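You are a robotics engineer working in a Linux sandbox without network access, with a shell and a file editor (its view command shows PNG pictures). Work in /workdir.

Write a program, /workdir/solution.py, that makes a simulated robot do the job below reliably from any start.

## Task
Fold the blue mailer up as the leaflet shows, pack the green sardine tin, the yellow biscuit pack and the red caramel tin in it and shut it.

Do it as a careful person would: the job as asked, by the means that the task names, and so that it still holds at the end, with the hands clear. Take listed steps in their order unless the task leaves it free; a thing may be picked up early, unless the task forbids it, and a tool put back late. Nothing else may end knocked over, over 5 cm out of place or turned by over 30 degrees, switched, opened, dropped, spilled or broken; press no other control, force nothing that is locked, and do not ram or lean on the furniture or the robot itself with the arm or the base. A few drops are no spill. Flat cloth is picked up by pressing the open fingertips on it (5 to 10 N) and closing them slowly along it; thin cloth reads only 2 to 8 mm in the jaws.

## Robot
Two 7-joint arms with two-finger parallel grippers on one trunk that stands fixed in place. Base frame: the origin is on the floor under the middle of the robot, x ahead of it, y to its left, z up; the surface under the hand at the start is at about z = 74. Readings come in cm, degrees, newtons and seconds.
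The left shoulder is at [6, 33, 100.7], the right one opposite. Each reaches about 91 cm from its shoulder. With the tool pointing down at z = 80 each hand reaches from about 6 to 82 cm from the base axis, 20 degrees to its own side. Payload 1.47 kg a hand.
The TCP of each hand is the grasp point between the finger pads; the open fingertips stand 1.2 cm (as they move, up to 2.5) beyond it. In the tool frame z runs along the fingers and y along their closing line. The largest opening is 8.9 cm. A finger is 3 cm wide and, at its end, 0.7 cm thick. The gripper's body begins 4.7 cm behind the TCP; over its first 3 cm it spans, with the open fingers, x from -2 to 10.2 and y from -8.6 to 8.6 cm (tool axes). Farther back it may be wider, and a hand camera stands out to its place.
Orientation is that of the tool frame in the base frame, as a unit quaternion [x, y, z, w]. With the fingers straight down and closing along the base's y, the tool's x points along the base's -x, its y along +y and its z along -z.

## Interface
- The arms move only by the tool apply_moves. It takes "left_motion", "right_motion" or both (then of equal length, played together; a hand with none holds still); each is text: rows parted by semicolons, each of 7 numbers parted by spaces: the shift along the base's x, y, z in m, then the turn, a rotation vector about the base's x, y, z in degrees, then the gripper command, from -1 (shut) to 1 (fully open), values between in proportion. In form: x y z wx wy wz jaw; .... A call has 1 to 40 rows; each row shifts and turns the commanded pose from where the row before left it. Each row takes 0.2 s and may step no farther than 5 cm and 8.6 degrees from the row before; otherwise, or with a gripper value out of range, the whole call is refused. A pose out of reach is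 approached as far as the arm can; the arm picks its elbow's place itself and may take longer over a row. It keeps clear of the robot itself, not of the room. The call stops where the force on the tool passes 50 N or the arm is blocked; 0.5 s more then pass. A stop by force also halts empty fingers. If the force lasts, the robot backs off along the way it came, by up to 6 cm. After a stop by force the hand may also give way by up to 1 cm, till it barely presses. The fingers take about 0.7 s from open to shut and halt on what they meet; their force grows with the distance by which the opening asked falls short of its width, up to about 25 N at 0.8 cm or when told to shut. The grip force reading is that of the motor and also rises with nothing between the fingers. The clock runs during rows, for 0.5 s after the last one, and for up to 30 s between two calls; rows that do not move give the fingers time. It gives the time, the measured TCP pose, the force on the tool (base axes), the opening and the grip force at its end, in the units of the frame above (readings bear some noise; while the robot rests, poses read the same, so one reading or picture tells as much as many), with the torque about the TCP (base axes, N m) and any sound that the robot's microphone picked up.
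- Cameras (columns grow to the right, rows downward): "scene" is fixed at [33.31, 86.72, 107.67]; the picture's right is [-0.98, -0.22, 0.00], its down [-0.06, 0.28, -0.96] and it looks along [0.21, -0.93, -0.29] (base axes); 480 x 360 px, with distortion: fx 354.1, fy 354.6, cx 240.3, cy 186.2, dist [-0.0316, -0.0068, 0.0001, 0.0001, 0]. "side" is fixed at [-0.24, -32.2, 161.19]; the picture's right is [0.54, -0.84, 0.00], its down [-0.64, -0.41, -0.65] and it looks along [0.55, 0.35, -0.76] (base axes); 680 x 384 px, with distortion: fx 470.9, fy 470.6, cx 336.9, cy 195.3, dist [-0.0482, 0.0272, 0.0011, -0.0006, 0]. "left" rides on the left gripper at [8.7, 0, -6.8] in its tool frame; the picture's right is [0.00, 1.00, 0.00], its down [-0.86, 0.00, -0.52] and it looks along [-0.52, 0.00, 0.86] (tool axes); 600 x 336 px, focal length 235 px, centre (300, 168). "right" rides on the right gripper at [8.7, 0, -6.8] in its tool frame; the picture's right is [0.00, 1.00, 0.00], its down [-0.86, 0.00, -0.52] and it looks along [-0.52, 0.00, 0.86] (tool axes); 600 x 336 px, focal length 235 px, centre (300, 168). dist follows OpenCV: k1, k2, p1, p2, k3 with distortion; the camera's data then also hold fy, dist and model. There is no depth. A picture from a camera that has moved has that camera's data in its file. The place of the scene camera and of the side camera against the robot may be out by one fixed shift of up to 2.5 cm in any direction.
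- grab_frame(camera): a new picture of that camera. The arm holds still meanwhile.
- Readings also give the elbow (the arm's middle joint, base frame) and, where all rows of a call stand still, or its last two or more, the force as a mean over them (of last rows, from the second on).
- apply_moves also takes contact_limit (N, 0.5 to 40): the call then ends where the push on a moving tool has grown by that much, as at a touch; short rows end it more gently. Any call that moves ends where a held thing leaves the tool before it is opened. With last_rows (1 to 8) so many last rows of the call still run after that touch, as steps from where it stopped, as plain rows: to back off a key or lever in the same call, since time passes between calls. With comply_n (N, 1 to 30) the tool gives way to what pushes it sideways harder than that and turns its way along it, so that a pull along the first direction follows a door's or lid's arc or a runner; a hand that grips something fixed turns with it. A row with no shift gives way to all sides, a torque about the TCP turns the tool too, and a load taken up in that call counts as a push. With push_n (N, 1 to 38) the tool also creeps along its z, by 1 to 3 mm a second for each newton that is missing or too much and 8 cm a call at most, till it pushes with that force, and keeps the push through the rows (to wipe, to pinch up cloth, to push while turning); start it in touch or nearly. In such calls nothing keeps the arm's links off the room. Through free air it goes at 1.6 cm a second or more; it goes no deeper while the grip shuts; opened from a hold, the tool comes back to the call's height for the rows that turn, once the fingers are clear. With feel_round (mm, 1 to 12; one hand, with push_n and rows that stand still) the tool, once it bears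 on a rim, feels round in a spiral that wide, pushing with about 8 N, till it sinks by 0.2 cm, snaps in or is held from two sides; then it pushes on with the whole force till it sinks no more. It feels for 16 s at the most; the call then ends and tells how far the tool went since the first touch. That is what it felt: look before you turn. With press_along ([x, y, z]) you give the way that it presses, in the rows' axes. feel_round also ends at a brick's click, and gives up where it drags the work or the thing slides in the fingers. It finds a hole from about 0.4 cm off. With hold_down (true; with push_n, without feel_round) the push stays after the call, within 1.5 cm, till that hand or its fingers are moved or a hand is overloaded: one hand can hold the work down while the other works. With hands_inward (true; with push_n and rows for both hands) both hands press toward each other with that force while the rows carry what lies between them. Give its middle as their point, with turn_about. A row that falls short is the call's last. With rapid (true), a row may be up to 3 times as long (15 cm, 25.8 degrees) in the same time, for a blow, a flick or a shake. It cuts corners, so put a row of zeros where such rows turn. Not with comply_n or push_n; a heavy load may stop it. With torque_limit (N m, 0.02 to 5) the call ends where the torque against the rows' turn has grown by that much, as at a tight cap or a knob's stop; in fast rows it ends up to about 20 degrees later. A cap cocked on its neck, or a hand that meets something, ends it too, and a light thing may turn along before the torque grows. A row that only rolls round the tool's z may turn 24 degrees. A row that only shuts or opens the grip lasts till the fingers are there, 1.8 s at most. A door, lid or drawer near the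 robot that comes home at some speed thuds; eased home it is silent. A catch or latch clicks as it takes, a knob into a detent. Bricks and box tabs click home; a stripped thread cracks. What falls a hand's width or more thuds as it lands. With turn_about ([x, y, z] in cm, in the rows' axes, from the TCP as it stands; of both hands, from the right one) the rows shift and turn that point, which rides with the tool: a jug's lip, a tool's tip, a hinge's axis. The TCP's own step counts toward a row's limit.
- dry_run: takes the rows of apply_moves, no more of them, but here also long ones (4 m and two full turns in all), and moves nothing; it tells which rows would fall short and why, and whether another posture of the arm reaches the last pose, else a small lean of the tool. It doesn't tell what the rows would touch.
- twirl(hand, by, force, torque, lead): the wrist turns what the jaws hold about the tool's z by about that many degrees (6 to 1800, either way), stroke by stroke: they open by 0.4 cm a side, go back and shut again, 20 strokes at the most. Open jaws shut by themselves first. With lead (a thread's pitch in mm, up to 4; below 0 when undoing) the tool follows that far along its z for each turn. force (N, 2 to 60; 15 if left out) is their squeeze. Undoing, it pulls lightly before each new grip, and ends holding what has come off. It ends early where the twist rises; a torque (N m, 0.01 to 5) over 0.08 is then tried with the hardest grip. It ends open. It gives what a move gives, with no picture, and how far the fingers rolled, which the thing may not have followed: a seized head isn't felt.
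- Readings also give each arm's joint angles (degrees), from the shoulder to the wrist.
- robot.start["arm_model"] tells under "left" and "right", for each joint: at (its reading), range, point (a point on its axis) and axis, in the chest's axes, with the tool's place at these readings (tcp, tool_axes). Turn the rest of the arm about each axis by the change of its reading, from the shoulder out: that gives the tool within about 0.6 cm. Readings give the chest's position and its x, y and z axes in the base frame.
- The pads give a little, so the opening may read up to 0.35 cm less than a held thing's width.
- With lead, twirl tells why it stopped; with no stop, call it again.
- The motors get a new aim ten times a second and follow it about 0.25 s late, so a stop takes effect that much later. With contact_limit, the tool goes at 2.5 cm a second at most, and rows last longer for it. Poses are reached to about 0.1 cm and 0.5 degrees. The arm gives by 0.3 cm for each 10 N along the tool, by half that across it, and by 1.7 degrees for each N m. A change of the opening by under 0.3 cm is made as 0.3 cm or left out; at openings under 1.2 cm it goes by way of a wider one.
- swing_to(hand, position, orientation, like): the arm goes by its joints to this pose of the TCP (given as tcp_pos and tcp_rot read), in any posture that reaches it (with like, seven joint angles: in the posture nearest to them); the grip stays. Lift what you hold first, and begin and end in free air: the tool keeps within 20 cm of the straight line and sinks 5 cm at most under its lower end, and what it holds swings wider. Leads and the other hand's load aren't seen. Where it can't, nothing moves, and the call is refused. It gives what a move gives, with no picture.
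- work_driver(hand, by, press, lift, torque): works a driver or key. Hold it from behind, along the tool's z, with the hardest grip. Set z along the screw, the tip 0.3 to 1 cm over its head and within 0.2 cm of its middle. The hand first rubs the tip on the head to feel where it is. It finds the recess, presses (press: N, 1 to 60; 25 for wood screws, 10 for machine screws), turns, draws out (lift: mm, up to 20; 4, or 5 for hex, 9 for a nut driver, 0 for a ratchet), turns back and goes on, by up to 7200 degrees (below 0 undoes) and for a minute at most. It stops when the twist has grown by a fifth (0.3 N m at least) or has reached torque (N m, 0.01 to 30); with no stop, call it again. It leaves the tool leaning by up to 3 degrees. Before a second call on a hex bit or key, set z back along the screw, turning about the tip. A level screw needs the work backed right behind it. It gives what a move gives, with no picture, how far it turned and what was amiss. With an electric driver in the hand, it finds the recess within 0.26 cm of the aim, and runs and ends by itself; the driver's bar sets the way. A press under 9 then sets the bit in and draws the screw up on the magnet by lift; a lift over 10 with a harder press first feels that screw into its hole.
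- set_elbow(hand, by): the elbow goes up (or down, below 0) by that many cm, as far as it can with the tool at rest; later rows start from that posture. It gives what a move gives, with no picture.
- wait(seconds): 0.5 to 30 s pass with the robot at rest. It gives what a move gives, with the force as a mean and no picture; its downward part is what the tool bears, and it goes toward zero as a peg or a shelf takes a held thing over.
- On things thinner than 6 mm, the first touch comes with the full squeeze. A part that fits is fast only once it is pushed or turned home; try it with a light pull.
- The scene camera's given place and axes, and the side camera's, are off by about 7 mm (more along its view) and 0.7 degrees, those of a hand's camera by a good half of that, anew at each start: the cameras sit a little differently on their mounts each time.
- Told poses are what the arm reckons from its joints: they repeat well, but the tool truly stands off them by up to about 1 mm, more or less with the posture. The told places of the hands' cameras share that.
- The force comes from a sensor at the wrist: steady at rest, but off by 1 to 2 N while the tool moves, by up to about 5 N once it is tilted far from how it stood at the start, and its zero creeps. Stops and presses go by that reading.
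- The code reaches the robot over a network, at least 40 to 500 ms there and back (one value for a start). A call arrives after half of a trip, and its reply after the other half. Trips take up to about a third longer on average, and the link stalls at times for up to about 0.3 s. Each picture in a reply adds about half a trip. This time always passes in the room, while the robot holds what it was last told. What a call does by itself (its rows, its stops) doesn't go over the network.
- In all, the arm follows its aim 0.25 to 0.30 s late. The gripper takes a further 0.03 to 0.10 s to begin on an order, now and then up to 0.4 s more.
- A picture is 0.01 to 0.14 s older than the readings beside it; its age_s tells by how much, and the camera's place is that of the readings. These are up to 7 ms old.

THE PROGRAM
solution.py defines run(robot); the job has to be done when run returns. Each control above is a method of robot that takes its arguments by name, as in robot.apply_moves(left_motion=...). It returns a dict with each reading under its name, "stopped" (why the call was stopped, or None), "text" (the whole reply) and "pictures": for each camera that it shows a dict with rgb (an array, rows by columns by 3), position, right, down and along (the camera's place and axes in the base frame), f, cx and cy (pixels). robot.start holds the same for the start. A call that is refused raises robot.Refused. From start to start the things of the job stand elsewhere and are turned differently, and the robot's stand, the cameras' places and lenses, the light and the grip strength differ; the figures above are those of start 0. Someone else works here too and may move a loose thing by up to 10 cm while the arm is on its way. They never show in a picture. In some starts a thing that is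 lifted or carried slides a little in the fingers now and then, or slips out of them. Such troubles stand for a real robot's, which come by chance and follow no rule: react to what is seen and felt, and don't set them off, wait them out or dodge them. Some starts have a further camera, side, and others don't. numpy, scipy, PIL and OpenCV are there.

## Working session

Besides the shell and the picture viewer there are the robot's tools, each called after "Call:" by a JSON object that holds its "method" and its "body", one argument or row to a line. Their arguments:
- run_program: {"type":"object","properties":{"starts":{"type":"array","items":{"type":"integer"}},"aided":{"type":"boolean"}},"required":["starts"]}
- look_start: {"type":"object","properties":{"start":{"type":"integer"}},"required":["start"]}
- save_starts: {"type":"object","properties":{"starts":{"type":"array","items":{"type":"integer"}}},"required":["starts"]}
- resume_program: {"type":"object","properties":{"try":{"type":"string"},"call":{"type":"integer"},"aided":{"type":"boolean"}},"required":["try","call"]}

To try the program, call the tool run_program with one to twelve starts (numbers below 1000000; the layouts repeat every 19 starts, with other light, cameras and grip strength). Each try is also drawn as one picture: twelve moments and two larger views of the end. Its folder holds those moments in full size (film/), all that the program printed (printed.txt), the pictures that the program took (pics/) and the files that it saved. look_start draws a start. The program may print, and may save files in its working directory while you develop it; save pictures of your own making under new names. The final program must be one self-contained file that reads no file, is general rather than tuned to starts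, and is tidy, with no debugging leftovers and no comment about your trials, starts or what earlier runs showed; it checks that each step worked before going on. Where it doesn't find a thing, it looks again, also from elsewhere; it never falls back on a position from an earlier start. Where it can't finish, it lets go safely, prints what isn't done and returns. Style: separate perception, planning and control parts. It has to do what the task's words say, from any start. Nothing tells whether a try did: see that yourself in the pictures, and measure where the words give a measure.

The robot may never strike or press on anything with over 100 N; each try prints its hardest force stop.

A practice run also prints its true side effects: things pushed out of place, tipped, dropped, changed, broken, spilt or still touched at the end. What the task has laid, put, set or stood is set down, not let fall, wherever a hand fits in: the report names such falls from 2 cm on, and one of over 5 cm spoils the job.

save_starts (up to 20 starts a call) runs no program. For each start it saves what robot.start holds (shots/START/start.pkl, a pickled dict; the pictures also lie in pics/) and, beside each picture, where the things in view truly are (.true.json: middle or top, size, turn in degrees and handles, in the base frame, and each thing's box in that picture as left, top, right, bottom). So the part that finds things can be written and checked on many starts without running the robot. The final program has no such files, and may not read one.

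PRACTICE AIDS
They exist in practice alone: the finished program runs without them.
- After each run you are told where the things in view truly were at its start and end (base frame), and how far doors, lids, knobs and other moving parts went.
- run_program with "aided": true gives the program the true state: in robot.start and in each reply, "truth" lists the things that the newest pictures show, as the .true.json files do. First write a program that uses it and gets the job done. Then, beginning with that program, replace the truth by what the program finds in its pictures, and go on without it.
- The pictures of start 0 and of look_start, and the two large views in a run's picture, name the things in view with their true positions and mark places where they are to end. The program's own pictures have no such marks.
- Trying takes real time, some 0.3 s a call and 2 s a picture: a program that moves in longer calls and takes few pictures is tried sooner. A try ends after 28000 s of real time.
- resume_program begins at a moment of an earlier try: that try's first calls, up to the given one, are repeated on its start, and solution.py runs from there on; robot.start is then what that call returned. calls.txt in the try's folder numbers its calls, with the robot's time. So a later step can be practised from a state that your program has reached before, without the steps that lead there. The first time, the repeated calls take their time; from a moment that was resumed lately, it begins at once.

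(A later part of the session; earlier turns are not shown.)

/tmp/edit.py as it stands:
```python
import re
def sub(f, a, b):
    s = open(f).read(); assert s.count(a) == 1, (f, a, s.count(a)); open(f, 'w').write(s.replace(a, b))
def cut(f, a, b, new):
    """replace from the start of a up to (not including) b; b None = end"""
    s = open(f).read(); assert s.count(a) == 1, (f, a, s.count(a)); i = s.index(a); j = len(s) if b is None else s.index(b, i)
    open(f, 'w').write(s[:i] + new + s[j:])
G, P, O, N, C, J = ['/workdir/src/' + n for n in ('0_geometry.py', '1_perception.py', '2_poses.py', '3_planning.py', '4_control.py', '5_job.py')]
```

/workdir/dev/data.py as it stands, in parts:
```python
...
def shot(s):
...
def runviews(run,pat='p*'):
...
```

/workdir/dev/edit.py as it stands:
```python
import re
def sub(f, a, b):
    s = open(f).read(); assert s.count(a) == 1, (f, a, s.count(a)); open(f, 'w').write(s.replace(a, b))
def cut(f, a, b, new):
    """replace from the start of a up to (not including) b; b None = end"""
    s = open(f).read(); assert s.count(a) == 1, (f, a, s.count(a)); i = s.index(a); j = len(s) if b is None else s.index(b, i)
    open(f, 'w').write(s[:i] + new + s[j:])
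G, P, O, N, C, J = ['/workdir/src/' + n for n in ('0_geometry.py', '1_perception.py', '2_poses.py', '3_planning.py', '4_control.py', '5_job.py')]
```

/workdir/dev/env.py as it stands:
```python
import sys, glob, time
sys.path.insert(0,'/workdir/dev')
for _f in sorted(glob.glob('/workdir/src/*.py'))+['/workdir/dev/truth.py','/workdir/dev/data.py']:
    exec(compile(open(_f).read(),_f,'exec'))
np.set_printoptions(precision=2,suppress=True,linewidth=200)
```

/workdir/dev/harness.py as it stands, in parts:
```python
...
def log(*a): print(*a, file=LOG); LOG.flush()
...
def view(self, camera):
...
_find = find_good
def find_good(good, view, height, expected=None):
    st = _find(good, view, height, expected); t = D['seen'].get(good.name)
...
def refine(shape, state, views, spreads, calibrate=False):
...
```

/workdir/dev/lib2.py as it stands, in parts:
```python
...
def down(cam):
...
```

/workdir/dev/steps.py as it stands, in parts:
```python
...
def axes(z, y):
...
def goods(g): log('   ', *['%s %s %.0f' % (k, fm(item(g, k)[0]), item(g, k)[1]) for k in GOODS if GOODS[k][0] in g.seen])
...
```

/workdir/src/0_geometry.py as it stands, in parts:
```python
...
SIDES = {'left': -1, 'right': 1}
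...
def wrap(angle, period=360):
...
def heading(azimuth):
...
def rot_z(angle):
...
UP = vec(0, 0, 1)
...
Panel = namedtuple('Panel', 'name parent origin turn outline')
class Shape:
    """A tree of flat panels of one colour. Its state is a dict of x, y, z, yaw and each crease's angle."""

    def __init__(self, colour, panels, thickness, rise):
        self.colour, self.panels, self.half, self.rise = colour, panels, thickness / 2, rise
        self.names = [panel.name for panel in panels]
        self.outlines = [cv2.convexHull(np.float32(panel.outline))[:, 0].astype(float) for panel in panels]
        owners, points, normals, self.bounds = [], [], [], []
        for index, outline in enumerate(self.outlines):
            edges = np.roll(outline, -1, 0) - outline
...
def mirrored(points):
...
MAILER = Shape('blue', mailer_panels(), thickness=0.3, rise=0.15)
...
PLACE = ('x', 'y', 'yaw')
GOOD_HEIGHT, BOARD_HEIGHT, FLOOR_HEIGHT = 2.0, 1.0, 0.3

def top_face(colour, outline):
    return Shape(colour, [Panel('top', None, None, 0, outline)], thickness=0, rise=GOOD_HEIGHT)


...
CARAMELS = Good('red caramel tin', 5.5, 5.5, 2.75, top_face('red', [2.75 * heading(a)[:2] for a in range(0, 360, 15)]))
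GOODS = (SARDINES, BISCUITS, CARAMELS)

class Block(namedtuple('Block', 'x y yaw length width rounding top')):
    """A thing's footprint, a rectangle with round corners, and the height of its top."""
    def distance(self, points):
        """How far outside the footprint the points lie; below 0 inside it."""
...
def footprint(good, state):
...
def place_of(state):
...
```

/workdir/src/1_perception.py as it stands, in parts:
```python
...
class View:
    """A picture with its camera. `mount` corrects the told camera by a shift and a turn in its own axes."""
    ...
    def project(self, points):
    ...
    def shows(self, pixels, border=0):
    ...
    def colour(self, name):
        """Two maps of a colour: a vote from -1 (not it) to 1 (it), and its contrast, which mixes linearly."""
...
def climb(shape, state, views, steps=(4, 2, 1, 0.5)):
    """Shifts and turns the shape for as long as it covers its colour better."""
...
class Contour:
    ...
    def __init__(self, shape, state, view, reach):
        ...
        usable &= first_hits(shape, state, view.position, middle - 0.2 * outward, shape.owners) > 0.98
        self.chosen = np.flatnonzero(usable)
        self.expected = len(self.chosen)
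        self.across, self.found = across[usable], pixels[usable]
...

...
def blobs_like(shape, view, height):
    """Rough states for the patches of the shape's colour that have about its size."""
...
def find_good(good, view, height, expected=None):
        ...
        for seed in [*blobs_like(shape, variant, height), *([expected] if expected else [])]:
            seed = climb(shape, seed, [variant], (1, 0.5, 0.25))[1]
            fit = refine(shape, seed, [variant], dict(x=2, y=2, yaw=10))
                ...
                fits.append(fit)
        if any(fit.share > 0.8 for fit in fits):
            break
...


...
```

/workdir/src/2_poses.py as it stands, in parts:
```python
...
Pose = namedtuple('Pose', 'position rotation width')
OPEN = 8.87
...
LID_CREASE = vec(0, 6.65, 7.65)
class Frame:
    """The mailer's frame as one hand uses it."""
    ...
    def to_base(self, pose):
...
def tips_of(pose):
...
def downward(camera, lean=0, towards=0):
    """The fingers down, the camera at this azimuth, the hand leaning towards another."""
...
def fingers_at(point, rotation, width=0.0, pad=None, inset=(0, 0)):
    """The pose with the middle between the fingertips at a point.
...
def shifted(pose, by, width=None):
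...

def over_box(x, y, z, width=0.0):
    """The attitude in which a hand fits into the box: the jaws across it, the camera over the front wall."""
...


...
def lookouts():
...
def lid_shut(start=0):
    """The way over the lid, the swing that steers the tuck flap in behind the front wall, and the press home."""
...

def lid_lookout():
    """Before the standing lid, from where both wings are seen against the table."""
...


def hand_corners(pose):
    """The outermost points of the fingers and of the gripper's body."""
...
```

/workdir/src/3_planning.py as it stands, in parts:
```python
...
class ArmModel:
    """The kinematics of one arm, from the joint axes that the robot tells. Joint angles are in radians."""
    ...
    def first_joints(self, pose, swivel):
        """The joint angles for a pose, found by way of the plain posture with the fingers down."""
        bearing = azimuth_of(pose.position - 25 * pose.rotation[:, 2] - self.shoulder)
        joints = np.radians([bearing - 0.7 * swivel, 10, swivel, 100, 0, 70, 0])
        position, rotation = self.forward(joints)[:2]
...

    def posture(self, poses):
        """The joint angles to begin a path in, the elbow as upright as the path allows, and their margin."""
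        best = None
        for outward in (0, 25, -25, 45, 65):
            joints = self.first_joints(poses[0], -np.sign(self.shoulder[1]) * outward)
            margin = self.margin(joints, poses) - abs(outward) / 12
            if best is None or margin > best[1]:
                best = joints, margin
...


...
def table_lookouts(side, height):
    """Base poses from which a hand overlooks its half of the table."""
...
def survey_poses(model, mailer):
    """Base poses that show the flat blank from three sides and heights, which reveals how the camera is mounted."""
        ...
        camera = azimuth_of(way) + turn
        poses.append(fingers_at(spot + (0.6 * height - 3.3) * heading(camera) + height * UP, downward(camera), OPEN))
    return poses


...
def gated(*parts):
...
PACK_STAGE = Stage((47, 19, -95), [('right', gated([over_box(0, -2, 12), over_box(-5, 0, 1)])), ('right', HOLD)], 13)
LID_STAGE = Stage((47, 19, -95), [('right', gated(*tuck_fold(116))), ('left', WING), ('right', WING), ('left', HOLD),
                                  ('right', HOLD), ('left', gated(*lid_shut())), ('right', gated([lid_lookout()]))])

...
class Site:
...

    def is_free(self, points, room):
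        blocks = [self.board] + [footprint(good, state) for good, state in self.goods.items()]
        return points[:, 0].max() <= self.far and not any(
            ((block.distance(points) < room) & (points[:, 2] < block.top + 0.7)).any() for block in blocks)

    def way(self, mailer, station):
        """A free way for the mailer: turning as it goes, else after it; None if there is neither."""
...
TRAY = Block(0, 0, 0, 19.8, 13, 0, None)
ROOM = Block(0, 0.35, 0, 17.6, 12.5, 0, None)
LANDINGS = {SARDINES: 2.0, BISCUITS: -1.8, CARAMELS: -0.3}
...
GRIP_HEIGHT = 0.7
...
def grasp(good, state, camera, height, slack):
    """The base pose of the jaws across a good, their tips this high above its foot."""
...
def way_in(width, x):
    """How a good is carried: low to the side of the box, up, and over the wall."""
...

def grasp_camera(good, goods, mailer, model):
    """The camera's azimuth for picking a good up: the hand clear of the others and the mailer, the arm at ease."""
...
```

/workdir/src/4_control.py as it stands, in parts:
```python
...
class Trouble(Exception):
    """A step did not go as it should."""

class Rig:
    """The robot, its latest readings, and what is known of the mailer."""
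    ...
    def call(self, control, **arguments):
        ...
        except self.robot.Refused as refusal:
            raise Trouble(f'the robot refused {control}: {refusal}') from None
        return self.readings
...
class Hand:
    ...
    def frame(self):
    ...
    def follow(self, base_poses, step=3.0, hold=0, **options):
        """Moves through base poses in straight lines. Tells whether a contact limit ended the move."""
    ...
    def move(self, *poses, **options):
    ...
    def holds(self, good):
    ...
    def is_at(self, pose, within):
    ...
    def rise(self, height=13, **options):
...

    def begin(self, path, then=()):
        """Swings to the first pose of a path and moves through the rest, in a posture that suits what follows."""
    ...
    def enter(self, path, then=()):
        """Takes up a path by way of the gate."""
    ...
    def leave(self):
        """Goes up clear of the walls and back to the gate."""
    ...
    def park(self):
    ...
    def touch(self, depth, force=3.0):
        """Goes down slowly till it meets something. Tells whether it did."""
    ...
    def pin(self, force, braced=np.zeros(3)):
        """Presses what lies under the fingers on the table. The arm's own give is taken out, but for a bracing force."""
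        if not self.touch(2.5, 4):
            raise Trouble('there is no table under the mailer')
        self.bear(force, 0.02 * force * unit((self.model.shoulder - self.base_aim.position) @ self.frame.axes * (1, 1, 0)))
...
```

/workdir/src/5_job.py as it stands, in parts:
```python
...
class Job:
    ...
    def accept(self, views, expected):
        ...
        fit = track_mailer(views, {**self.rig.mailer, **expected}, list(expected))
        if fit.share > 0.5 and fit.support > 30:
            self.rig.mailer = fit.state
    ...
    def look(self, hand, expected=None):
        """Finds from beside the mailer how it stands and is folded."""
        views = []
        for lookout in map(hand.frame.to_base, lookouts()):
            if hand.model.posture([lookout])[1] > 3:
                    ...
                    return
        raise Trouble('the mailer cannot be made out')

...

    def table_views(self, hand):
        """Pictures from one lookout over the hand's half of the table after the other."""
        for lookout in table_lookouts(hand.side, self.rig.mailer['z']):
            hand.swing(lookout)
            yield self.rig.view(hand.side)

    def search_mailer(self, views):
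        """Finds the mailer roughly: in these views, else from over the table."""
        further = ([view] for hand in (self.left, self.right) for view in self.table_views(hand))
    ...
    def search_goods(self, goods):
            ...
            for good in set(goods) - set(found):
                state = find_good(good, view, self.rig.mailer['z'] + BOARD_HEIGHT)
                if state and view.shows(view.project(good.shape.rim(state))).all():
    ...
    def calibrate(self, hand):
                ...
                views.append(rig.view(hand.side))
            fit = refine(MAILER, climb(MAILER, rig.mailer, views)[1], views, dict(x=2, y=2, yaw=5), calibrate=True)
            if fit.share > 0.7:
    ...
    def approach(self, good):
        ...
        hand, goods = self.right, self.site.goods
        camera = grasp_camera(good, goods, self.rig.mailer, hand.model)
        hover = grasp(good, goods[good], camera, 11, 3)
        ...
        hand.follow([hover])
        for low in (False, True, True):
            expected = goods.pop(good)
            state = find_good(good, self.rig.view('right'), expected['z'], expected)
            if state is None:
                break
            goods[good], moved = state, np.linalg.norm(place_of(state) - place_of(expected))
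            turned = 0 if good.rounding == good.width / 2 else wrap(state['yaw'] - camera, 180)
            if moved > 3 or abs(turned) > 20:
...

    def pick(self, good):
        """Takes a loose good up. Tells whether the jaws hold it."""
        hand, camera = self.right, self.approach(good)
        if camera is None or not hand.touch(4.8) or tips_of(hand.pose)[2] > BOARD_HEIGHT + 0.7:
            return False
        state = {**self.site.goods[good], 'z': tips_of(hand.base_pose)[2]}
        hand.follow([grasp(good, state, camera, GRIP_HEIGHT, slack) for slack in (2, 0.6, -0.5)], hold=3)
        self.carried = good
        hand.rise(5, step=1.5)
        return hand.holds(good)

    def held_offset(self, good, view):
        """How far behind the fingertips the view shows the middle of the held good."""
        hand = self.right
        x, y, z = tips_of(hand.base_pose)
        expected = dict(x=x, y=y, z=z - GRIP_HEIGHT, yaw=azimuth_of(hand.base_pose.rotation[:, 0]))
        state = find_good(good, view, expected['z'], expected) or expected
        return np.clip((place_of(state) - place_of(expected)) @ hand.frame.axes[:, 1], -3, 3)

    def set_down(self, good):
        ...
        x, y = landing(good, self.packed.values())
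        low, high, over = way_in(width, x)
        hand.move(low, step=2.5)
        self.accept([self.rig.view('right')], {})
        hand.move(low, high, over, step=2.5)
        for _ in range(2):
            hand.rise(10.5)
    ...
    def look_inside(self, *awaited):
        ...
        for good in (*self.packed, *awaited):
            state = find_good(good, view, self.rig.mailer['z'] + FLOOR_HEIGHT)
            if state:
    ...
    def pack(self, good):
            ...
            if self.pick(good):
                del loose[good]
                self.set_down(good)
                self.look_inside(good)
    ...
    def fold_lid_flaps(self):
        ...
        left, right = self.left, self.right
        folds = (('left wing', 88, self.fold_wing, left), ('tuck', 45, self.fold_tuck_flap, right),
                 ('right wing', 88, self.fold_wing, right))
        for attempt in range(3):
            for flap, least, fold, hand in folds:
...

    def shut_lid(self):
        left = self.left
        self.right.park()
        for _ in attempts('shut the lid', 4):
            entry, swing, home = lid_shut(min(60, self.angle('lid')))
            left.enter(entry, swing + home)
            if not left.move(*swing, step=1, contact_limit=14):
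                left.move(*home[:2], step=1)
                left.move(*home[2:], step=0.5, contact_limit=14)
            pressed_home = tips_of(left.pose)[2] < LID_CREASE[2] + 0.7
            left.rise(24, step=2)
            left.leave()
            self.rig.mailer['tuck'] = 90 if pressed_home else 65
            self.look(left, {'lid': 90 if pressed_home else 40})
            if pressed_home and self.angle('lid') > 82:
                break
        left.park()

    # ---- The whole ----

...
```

View /workdir/pics/a.png

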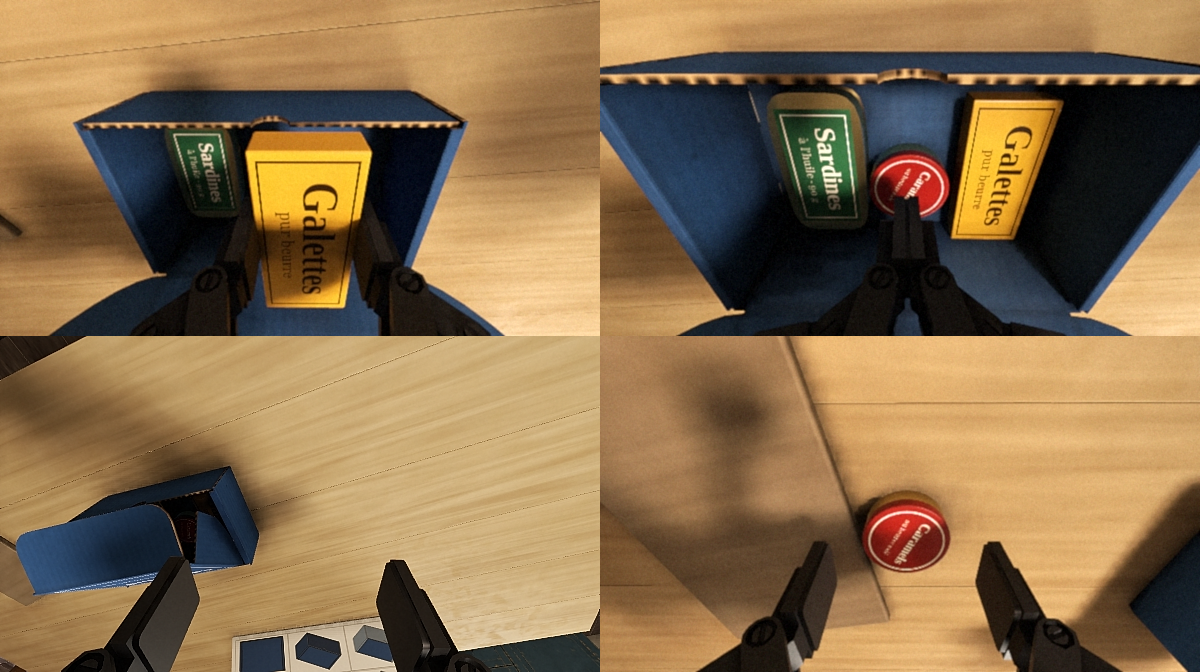

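```bash
cd /workdir; cat > /tmp/e2.py <<'E'
exec(open('/workdir/dev/edit.py').read())
sub(G, '''    """A tree of flat panels of one colour. Its state is a dict of x, y, z, yaw and each crease's angle."""

    def __init__(self, colour, panels, thickness, rise):
        self.colour, self.panels, self.half, self.rise = colour, panels, thickness / 2, rise
''', '''    """A tree of flat panels of one colour. Its state is a dict of x, y, z, yaw and each crease's angle.

    A `sided` shape is the top of a thing whose sides show the same colour where they are lit.
    """

    def __init__(self, colour, panels, thickness, rise, sided=False):
        self.colour, self.panels, self.half, self.rise, self.sided = colour, panels, thickness / 2, rise, sided
''')
cut(G, 'def top_face(', 'GOODS = (', '''def top_face(colour, outline, sided=True):
    return Shape(colour, [Panel('top', None, None, 0, outline)], 0, GOOD_HEIGHT, sided)


# The shape of a good is the coloured part of its top. The z of its state is that of its foot.
Good = namedtuple('Good', 'name length width rounding shape')
SARDINES = Good('green sardine tin', 10.2, 5.6, 0.6, top_face('green', mirrored([(4.3, -2.3), (4.3, 2.3)]), sided=False))
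BISCUITS = Good('yellow biscuit pack', 11.0, 5.0, 0.0, top_face('yellow', mirrored([(5.5, -2.5), (5.5, 2.5)])))
CARAMELS = Good('red caramel tin', 5.5, 5.5, 2.75, top_face('red', [2.75 * heading(a)[:2] for a in range(0, 360, 15)]))
''')
sub(P, '''        self.chosen = np.flatnonzero(usable)
''', '''        if shape.sided and reach > 3:
            usable &= ((view.position - middle) * outward).sum(1) < 0
        self.chosen = np.flatnonzero(usable)
''')
cut(P, 'def find_good(', '            seed = climb(shape, seed', '''def find_good(good, view, heights, expected=None):
    """Searches a view for a good whose foot is at one of these heights. Gives its state, or None."""
    shape, fits = good.shape, []
    for variant in map(view.stricter, (0, -0.07, 0.07, -0.13)):
        seeds = [seed for z in heights for seed in blobs_like(shape, variant, z)]
        for seed in seeds + [{**expected, 'z': z} for z in heights if expected]:
''')
sub(P, "if any(fit.share > 0.8 for fit in fits):", "if any(fit.share > 0.7 for fit in fits):")
sub(O, '''def over_box(''', '''def over_box(''')
sub(O, '''def lid_lookout():''', '''def wall_press():
    """Both fingertips over the outer edge of the side wall's top, the hand leaning out of the lid's way."""
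    return fingers_at((11.75, -0.5, 8.8), downward(0, 18), 8)


def lid_lookout():''')
sub(N, "('right', gated([lid_lookout()]))])", "('right', gated([lid_lookout()])),\n                                  ('right', gated([wall_press()]))])")
sub(N, '''        poses.append(fingers_at(spot + (0.6 * height - 3.3) * heading(camera) + height * UP, downward(camera), OPEN))
''', '''        x, y, z = spot + (0.6 * height - 3.3) * heading(camera) + height * UP
        poses.append(fingers_at((max(x, 32), y, z), downward(camera), OPEN))
''')
sub(N, "ROOM = Block(0, 0.35, 0, 17.6, 12.5, 0, None)", "ROOM = Block(0, 0.35, 0, 17.4, 12.5, 0, None)")
cut(N, 'def grasp_camera(', '    if good.rounding ==', '''def grasp_camera(good, site, mailer):
    """The camera's azimuth for picking a good up: the hand clear of all else, the arm at ease."""
    state, rim = site.goods[good], MAILER.rim(mailer)
    onward = [Frame(mailer, 'right').to_base(pose) for pose in way_in(good.width, 0)]
    blocks = [block for block in site.blocks(but=good) if block.top > state['z'] + GRIP_HEIGHT]

    def merit(camera):
        pose = grasp(good, state, camera, GRIP_HEIGHT, 2)
        corners = hand_corners(pose)
        tips = corners[corners[:, 2] < state['z'] + GOOD_HEIGHT]
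        beside = min([1.5] + [block.distance(tips).min() for block in blocks])
        apart = min(4, np.linalg.norm(corners[:, None] - rim, axis=2).min())
        ease = min(15, site.models['right'].posture([shifted(pose, 10 * UP), pose] + onward)[1])
        return 6 * beside + 3 * apart + ease - abs(wrap(camera - mailer['yaw'] - 270)) / 60

''')
sub(N, '''    def is_free(self, points, room):
        blocks = [self.board] + [footprint(good, state) for good, state in self.goods.items()]
''', '''    def blocks(self, but=None):
        return [self.board] + [footprint(good, state) for good, state in self.goods.items() if good is not but]

    def is_free(self, points, room):
''')
sub(N, ".any() for block in blocks)", ".any() for block in self.blocks())")
sub(C, '''class Rig:''', '''class Refusal(Trouble):
    """The robot refused a call, and nothing moved."""


class Rig:''')
sub(C, "raise Trouble(f'the robot refused", "raise Refusal(f'the robot refused")
sub(C, "raise Trouble('there is no table under the mailer')", "raise Trouble(f'there is nothing under the {self.side} fingers')")
sub(C, '''    def begin(self''', '''    def views_from(self, base_poses):
        """Pictures from one pose after the other, leaving out those that the arm doesn't get to."""
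        for pose in base_poses:
            with suppress(Refusal):
                if self.model.posture([pose])[1] > 3:
                    self.swing(pose)
                    yield self.rig.view(self.side)

    def begin(self''')
cut(J, "        for lookout in map(hand.frame.to_base, lookouts()):", "        raise Trouble('the mailer cannot be made out')", '''        for view in hand.views_from([hand.frame.to_base(pose) for pose in lookouts()]):
            views.append(view)
            if self.accept(views, expected or {}):
                return
''')
cut(J, "    def table_views(", "    def search_mailer", '''    def table_views(self, hand):
        return hand.views_from(table_lookouts(hand.side, self.rig.mailer['z']))

    def levels(self):
        """The heights of the board and the table, on which a loose good may stand."""
        return self.rig.mailer['z'] + BOARD_HEIGHT, self.rig.mailer['z']

''')
sub(J, "find_good(good, view, self.rig.mailer['z'] + BOARD_HEIGHT)", "find_good(good, view, self.levels())")
cut(J, "            views = []\n            for pose in survey_poses", "            fit = refine(MAILER, climb", '''            views = list(hand.views_from(survey_poses(hand.model, rig.mailer)))
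            hand.park()
            views.append(rig.view(hand.side))
''')
sub(J, "grasp_camera(good, goods, self.rig.mailer, hand.model)", "grasp_camera(good, self.site, self.rig.mailer)")
sub(J, "for low in (False, True, True):", "for low in (False, True, True, True):")
sub(J, "self.rig.view('right'), expected['z'], expected)", "self.rig.view('right'), self.levels(), expected)")
sub(J, "np.linalg.norm(place_of(state) - place_of(expected))", "np.linalg.norm((place_of(state) - place_of(expected))[:2])")
cut(J, "    def pick(self", "    def held_offset", '''    def pick(self, good):
        """Takes a loose good up and brings it beside the box. Tells whether the jaws hold it."""
        hand, camera = self.right, self.approach(good)
        if camera is None or not hand.touch(4.8):
            return False
        state = self.site.goods.pop(good)
        touched = tips_of(hand.base_pose)[2] - state['z']
        if touched > BOARD_HEIGHT + 0.3:
            return False
        height = np.clip(GRIP_HEIGHT, touched + 0.15, touched + GRIP_HEIGHT)
        hand.follow([grasp(good, state, camera, height, slack) for slack in (2, 0.6, -0.5)], hold=3)
        self.carried = good
        hand.rise(5, step=1.5)
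        if hand.holds(good):
            hand.move(way_in(good.width - 0.5, 0)[0], step=2.5)
        return hand.holds(good)

''')
sub(J, "find_good(good, view, expected['z'], expected) or expected", "find_good(good, view, (z - GRIP_HEIGHT, z - GRIP_HEIGHT - 0.6), expected) or expected")
sub(J, '''        low, high, over = way_in(width, x)
        hand.move(low, step=2.5)
        self.accept([self.rig.view('right')], {})
        hand.move(low, high, over, step=2.5)
''', '''        self.accept([self.rig.view('right')], {})
        hand.move(*way_in(width, x), step=2.5)
''')
sub(J, "find_good(good, view, self.rig.mailer['z'] + FLOOR_HEIGHT)", "find_good(good, view, [self.rig.mailer['z'] + FLOOR_HEIGHT])")
sub(J, "                del loose[good]\n", "")
sub(J, "if fit.share > 0.5 and fit.support > 30:", "if fit.share > 0.5 and fit.support > 22:")
sub(J, '''        folds = (('left wing', 88, self.fold_wing, left), ('tuck', 45, self.fold_tuck_flap, right),
                 ('right wing', 88, self.fold_wing, right))
''', '''        folds = (('tuck', 45, self.fold_tuck_flap, right), ('right wing', 88, self.fold_wing, right),
                 ('left wing', 88, self.fold_wing, left))
''')
cut(J, "    def shut_lid(", "    # ---- The whole", '''    def shut_lid(self):
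        """The right hand pins the box by a side wall meanwhile, since bending the tuck flap would push it away."""
        left, right = self.left, self.right
        for _ in attempts('shut the lid', 4):
            right.enter([shifted(wall_press(), (4, 0, 5)), wall_press()])
            right.pin(15)
            self.look(left, {'lid': self.angle('lid')})
            pressed_home = right.is_at(wall_press(), 1) and self.swing_lid(left)
            right.move(shifted(wall_press(), (4, 0, 5)))
            right.leave()
            self.rig.mailer['tuck'] = 90 if pressed_home else 62
            self.look(right, {'lid': 90 if pressed_home else 40})
            if pressed_home and self.angle('lid') > 82:
                break
        left.park()
        right.park()

''')
sub(J, '''    def shut_lid(''', '''    def swing_lid(self, hand):
        """Swings the lid down with the tuck flap steered in. Tells whether it came right down."""
        entry, swing, home = lid_shut(min(60, self.angle('lid')))
        hand.enter(entry, swing + home)
        if not hand.move(*swing, step=1, contact_limit=14):
            hand.move(*home[:2], step=1)
            hand.move(*home[2:], step=0.5, contact_limit=14)
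        came_down = tips_of(hand.pose)[2] < LID_CREASE[2] + 0.7
        hand.rise(24, step=2)
        hand.leave()
        return came_down

    def shut_lid(''')
H='/workdir/dev/harness.py'
E
python3 /tmp/e2.py; cat > /tmp/t2.py <<'E'
exec(open('/workdir/dev/env.py').read())
import pickle,os
d,T=shot(19); M={s:ArmModel(d,s) for s in SIDES}
print(M['left'].axes.round(2)[:3].tolist(), M['right'].axes.round(2)[:3].tolist(), np.degrees(M['left'].zero).round(), np.degrees(M['right'].zero).round())
s=dict(x=47,y=19,z=74,yaw=-95)
print([round(M[sd].posture([Frame(s,sd).to_base(p) for p in path])[1]) for sd,path in LID_STAGE.paths+PACK_STAGE.paths])
for run in ('065_start0','066_start2'):
  for v in runviews('/workdir/runs/'+run):
    by=v.info['by'].split(':')[0]
    if by not in ('approach','look_inside','set_down','held_offset','table_views'): continue
    out=''
    for g in GOODS:
        if g.name not in v.info['fresh']: continue
        t=v.info['truth'][g.name]; z=t['centre'][2]-1
        tr=dict(x=t['centre'][0],y=t['centre'][1],z=z,yaw=t['yaw'])
        if not v.shows(v.project(g.shape.rim(tr)),3).all(): continue
        tz=tips_of(Pose(*v.info['hands']['right']))[2]
        hs=(75,74) if by in('approach','table_views') else (74.3,) if by=='look_inside' else (tz-.7,tz-1.3)
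        if min(abs(z-h) for h in hs)>.7: continue
        t0=time.time(); st=find_good(g,v,hs)
        out+=' | '+g.name[:3]+(' %.2f %.2f %.1f'%tuple((place_of(st)+UP-t['centre'])@rot_z(v.info['mailer']['yaw'])) if st else ' miss')
    if out: print(v.name[1:4],by[:4],out)
E={g:[] for g in GOODS}; miss={g:0 for g in GOODS}
for s in range(39):
    d,T=shot(s); v=View(d['pictures']['right'])
    for g in GOODS:
        t=T.get(g.name)
        if not t: continue
        tr=dict(x=t['centre'][0],y=t['centre'][1],z=75,yaw=t['yaw'])
        if not v.shows(v.project(g.shape.rim(tr)),3).all(): continue
        st=find_good(g,v,(75,74))
        if st: E[g].append((np.linalg.norm((place_of(st)-place_of(tr))[:2]),st['z']==75))
        else: miss[g]+=1
print([(g.name[:3],len(E[g]),miss[g],np.mean(E[g],0).round(2).tolist(),round(np.max(E[g]),2)) for g in GOODS])
E
python3 /tmp/t2.py
```

```text
[[0.0, 0.0, -1.0], [0.1, 1.0, 0.0], [-0.14, 0.01, -0.99]] [[0.0, 0.0, 1.0], [-0.96, 0.28, 0.0], [-0.19, -0.66, 0.73]] [   6.    8.   25.   98.   -3.   75. -149.] [  74.  -44.  -41.  125.  -27.   91. -139.]
[19, 16, 25, 29, 26, 26, 27, 38, 15, 26]
258 appr  | gre miss | yel 0.04 -0.13 0.0 | red 0.07 -0.17 0.0
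260 appr  | yel miss | red 0.11 -0.08 0.0
267 held  | red 0.09 -0.32 -0.3
274 look  | red 0.15 0.00 0.0
281 look  | red 0.15 0.05 0.0
287 look  | red 0.05 0.05 0.0
292 appr  | gre 0.11 -0.10 0.0 | yel 0.29 -0.15 0.0
294 appr  | gre 0.18 -0.07 0.0 | yel 0.12 -0.13 0.0
301 held  | yel 0.11 0.40 -0.2
308 look  | yel 0.08 -0.07 0.0 | red 0.11 -0.06 0.0
315 look  | yel 0.23 0.01 0.0 | red 0.11 -0.06 0.0
321 look  | yel 0.07 0.06 0.0 | red 0.15 -0.07 0.0
327 look  | yel 0.04 0.22 0.0 | red 0.16 -0.06 0.0
333 look  | yel 0.01 0.17 0.0 | red 0.06 -0.07 0.0
338 appr  | gre 0.07 -0.10 0.0
340 appr  | gre 0.04 -0.13 0.0
347 held  | gre 0.16 0.14 -0.3
354 look  | gre 0.09 -0.02 0.0 | yel 0.05 0.19 0.0 | red 0.13 0.01 0.0
019 tabl  | gre -0.03 -0.09 -1.0 | yel 0.24 -0.33 0.0 | red -0.01 -0.14 -1.0
262 appr  | gre -0.06 -0.22 0.0 | yel -0.19 -0.47 0.0 | red 0.02 -0.12 0.0
264 appr  | gre -0.04 -0.21 0.0 | yel 0.95 1.35 -1.0
270 set_  | gre -0.03 0.04 -0.3
273 set_  | gre -0.08 0.07 -0.3
280 look  | gre -0.02 -0.12 0.0
287 look  | gre 0.02 -0.11 0.0
294 appr  | yel -0.05 -0.21 0.0 | red 0.02 -0.16 0.0
296 appr  | yel -0.15 -0.24 0.0 | red 0.00 -0.15 0.0
302 set_  | yel -0.05 0.24 -0.2
305 set_  | yel -0.02 0.26 -0.3
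312 look  | gre -0.07 -0.10 0.0 | yel -0.02 -0.51 0.0
319 look  | gre 0.03 -0.08 0.0 | yel 0.12 -0.40 0.0
326 appr  | red 0.00 -0.19 0.0
328 appr  | red 0.01 -0.09 0.0
341 look  | gre 0.03 -0.08 0.0 | yel 0.09 -0.32 0.0
346 tabl  | red 0.62 -0.91 1.0
349 appr  | red 0.06 -0.72 1.0
351 appr  | red -0.04 -0.20 0.0
357 set_  | red 0.21 -0.88 0.3
360 set_  | red -0.07 -0.77 0.3
367 look  | gre 0.06 -0.06 0.0 | yel 0.03 -0.08 0.0 | red -0.08 -0.18 0.0
373 look  | gre -0.02 -0.13 0.0 | yel 0.06 -0.35 0.0 | red -0.10 -0.21 0.0
379 look  | gre 0.04 -0.16 0.0 | yel -0.01 -0.29 0.0 | red -0.07 -0.26 0.0
[('gre', 28, 0, [0.59, 0.25], np.float64(1.38)), ('yel', 34, 1, [0.62, 0.91], np.float64(1.32)), ('red', 36, 0, [0.58, 0.83], np.float64(1.46))]
```

```bash
cd /workdir; cat > /tmp/t4.py <<'E'
exec(open('/workdir/dev/env.py').read())
d,T=shot(19); M={s:ArmModel(d,s) for s in SIDES}
for n in 'FLAT RIGHT LEFT LOCK PACK LID'.split():
    S=globals()[n+'_STAGE']; s=dict(zip(PLACE,S.station),z=74); o=[]
    for sd,path in S.paths:
        q,m=M[sd].posture([Frame(s,sd).to_base(p) for p in path]); o.append('%s %d(j1 %d j3 %d)'%(sd[0],m,*np.degrees(q[[0,2]])))
    print(n,o)
E
python3 /tmp/t4.py; python3 - <<'E'
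exec(open('/workdir/dev/edit.py').read())
sub(N,"joints = np.radians([bearing - 0.7 * swivel,","joints = np.radians([bearing * self.axes[0, 2] - 0.7 * swivel,")
sub(N,'''        for outward in (0, 25, -25, 45, 65):
            joints = self.first_joints(poses[0], -np.sign(self.shoulder[1]) * outward)
            margin = self.margin(joints, poses) - abs(outward) / 12
''','''        for swivel in (0, -25, 25, -45, 45, -65):
            joints = self.first_joints(poses[0], swivel)
            margin = self.margin(joints, poses) - abs(swivel) / 12
''')
E
python3 /tmp/t4.py
```

```text
FLAT ['l 28(j1 -62 j3 -3)', 'r 14(j1 82 j3 -24)', 'l 38(j1 -9 j3 -2)', 'l 35(j1 -32 j3 -6)', 'l 17(j1 -31 j3 -7)', 'r 38(j1 36 j3 0)', 'r 49(j1 46 j3 0)']
RIGHT ['l 23(j1 -34 j3 -3)', 'r 22(j1 37 j3 24)', 'r 16(j1 72 j3 -5)']
LEFT ['r 14(j1 82 j3 -24)', 'l 12(j1 -62 j3 22)', 'l 31(j1 -52 j3 -2)']
LOCK ['r 11(j1 59 j3 0)', 'r 23(j1 30 j3 24)', 'l 18(j1 3 j3 -48)', 'r 33(j1 59 j3 0)', 'l 40(j1 -33 j3 -3)']
PACK ['r 14(j1 43 j3 0)', 'r 26(j1 43 j3 0)']
LID ['r 19(j1 0 j3 0)', 'l 15(j1 3 j3 -28)', 'r 25(j1 38 j3 0)', 'l 29(j1 -16 j3 -4)', 'r 26(j1 43 j3 0)', 'l 25(j1 -16 j3 -4)', 'r 27(j1 43 j3 0)', 'r 37(j1 36 j3 0)']
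FLAT ['l 28(j1 -66 j3 0)', 'r 23(j1 97 j3 -43)', 'l 38(j1 -12 j3 0)', 'l 35(j1 -39 j3 0)', 'l 17(j1 -39 j3 0)', 'r 38(j1 36 j3 0)', 'r 49(j1 46 j3 0)']
RIGHT ['l 23(j1 -37 j3 0)', 'r 22(j1 37 j3 24)', 'r 16(j1 72 j3 -5)']
LEFT ['r 14(j1 82 j3 -24)', 'l 14(j1 -86 j3 43)', 'l 31(j1 -53 j3 0)']
LOCK ['r 11(j1 59 j3 0)', 'r 23(j1 30 j3 24)', 'l 22(j1 18 j3 -64)', 'r 33(j1 59 j3 0)', 'l 40(j1 -36 j3 0)']
PACK ['r 14(j1 43 j3 0)', 'r 26(j1 43 j3 0)']
LID ['r 19(j1 0 j3 0)', 'l 15(j1 -1 j3 -24)', 'r 25(j1 38 j3 0)', 'l 29(j1 -21 j3 0)', 'r 26(j1 43 j3 0)', 'l 25(j1 -21 j3 0)', 'r 27(j1 43 j3 0)', 'r 37(j1 36 j3 0)']
```

```bash
cd /workdir; python3 - <<'E'
exec(open('/workdir/dev/edit.py').read())
sub(N,'''        for swivel in (0, -25, 25, -45, 45, -65):
            joints = self.first_joints(poses[0], swivel)
''','''        for swivel in (0, 25, -25, 45, 65):
            joints = self.first_joints(poses[0], swivel * self.axes[0, 2])
''')
E
python3 /tmp/t4.py | cut -c1-200; cat > S <<'E'
#!/bin/bash
# S run : one-paragraph summary of each start of a run
for r in /workdir/runs/$1_*; do echo "$(basename $r): $(grep -E '^====' $r/log.txt | sed -E 's/==== ([a-z]+)_?([a-z]*)[a-z_]* at #([0-9]+) t=([0-9]+).*/\1\2:\3/' | sed 's/prepare/p/; s/fold/f/; s/lock/l/; s/place/pl/; s/pack/k/' | tr '\n' ' ') $(grep '==== end' $r/log.txt | grep -o 't=.*')"; grep -B1 -E "TROUBLE|Error" $r/log.txt | cut -c1-170 | grep -v '^--' | head -${2:-4}; done
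E
chmod +x S; ./B
```

```text
FLAT ['l 28(j1 -66 j3 0)', 'r 14(j1 82 j3 -24)', 'l 38(j1 -12 j3 0)', 'l 35(j1 -39 j3 0)', 'l 17(j1 -39 j3 0)', 'r 38(j1 36 j3 0)', 'r 49(j1 46 j3 0)']
RIGHT ['l 23(j1 -37 j3 0)', 'r 22(j1 37 j3 24)', 'r 16(j1 72 j3 -5)']
LEFT ['r 14(j1 82 j3 -24)', 'l 12(j1 -64 j3 24)', 'l 31(j1 -53 j3 0)']
LOCK ['r 11(j1 59 j3 0)', 'r 23(j1 30 j3 24)', 'l 22(j1 18 j3 -64)', 'r 33(j1 59 j3 0)', 'l 40(j1 -36 j3 0)']
PACK ['r 14(j1 43 j3 0)', 'r 26(j1 43 j3 0)']
LID ['r 19(j1 0 j3 0)', 'l 15(j1 -1 j3 -24)', 'r 25(j1 38 j3 0)', 'l 29(j1 -21 j3 0)', 'r 26(j1 43 j3 0)', 'l 25(j1 -21 j3 0)', 'r 27(j1 43 j3 0)', 'r 37(j1 36 j3 0)']
```

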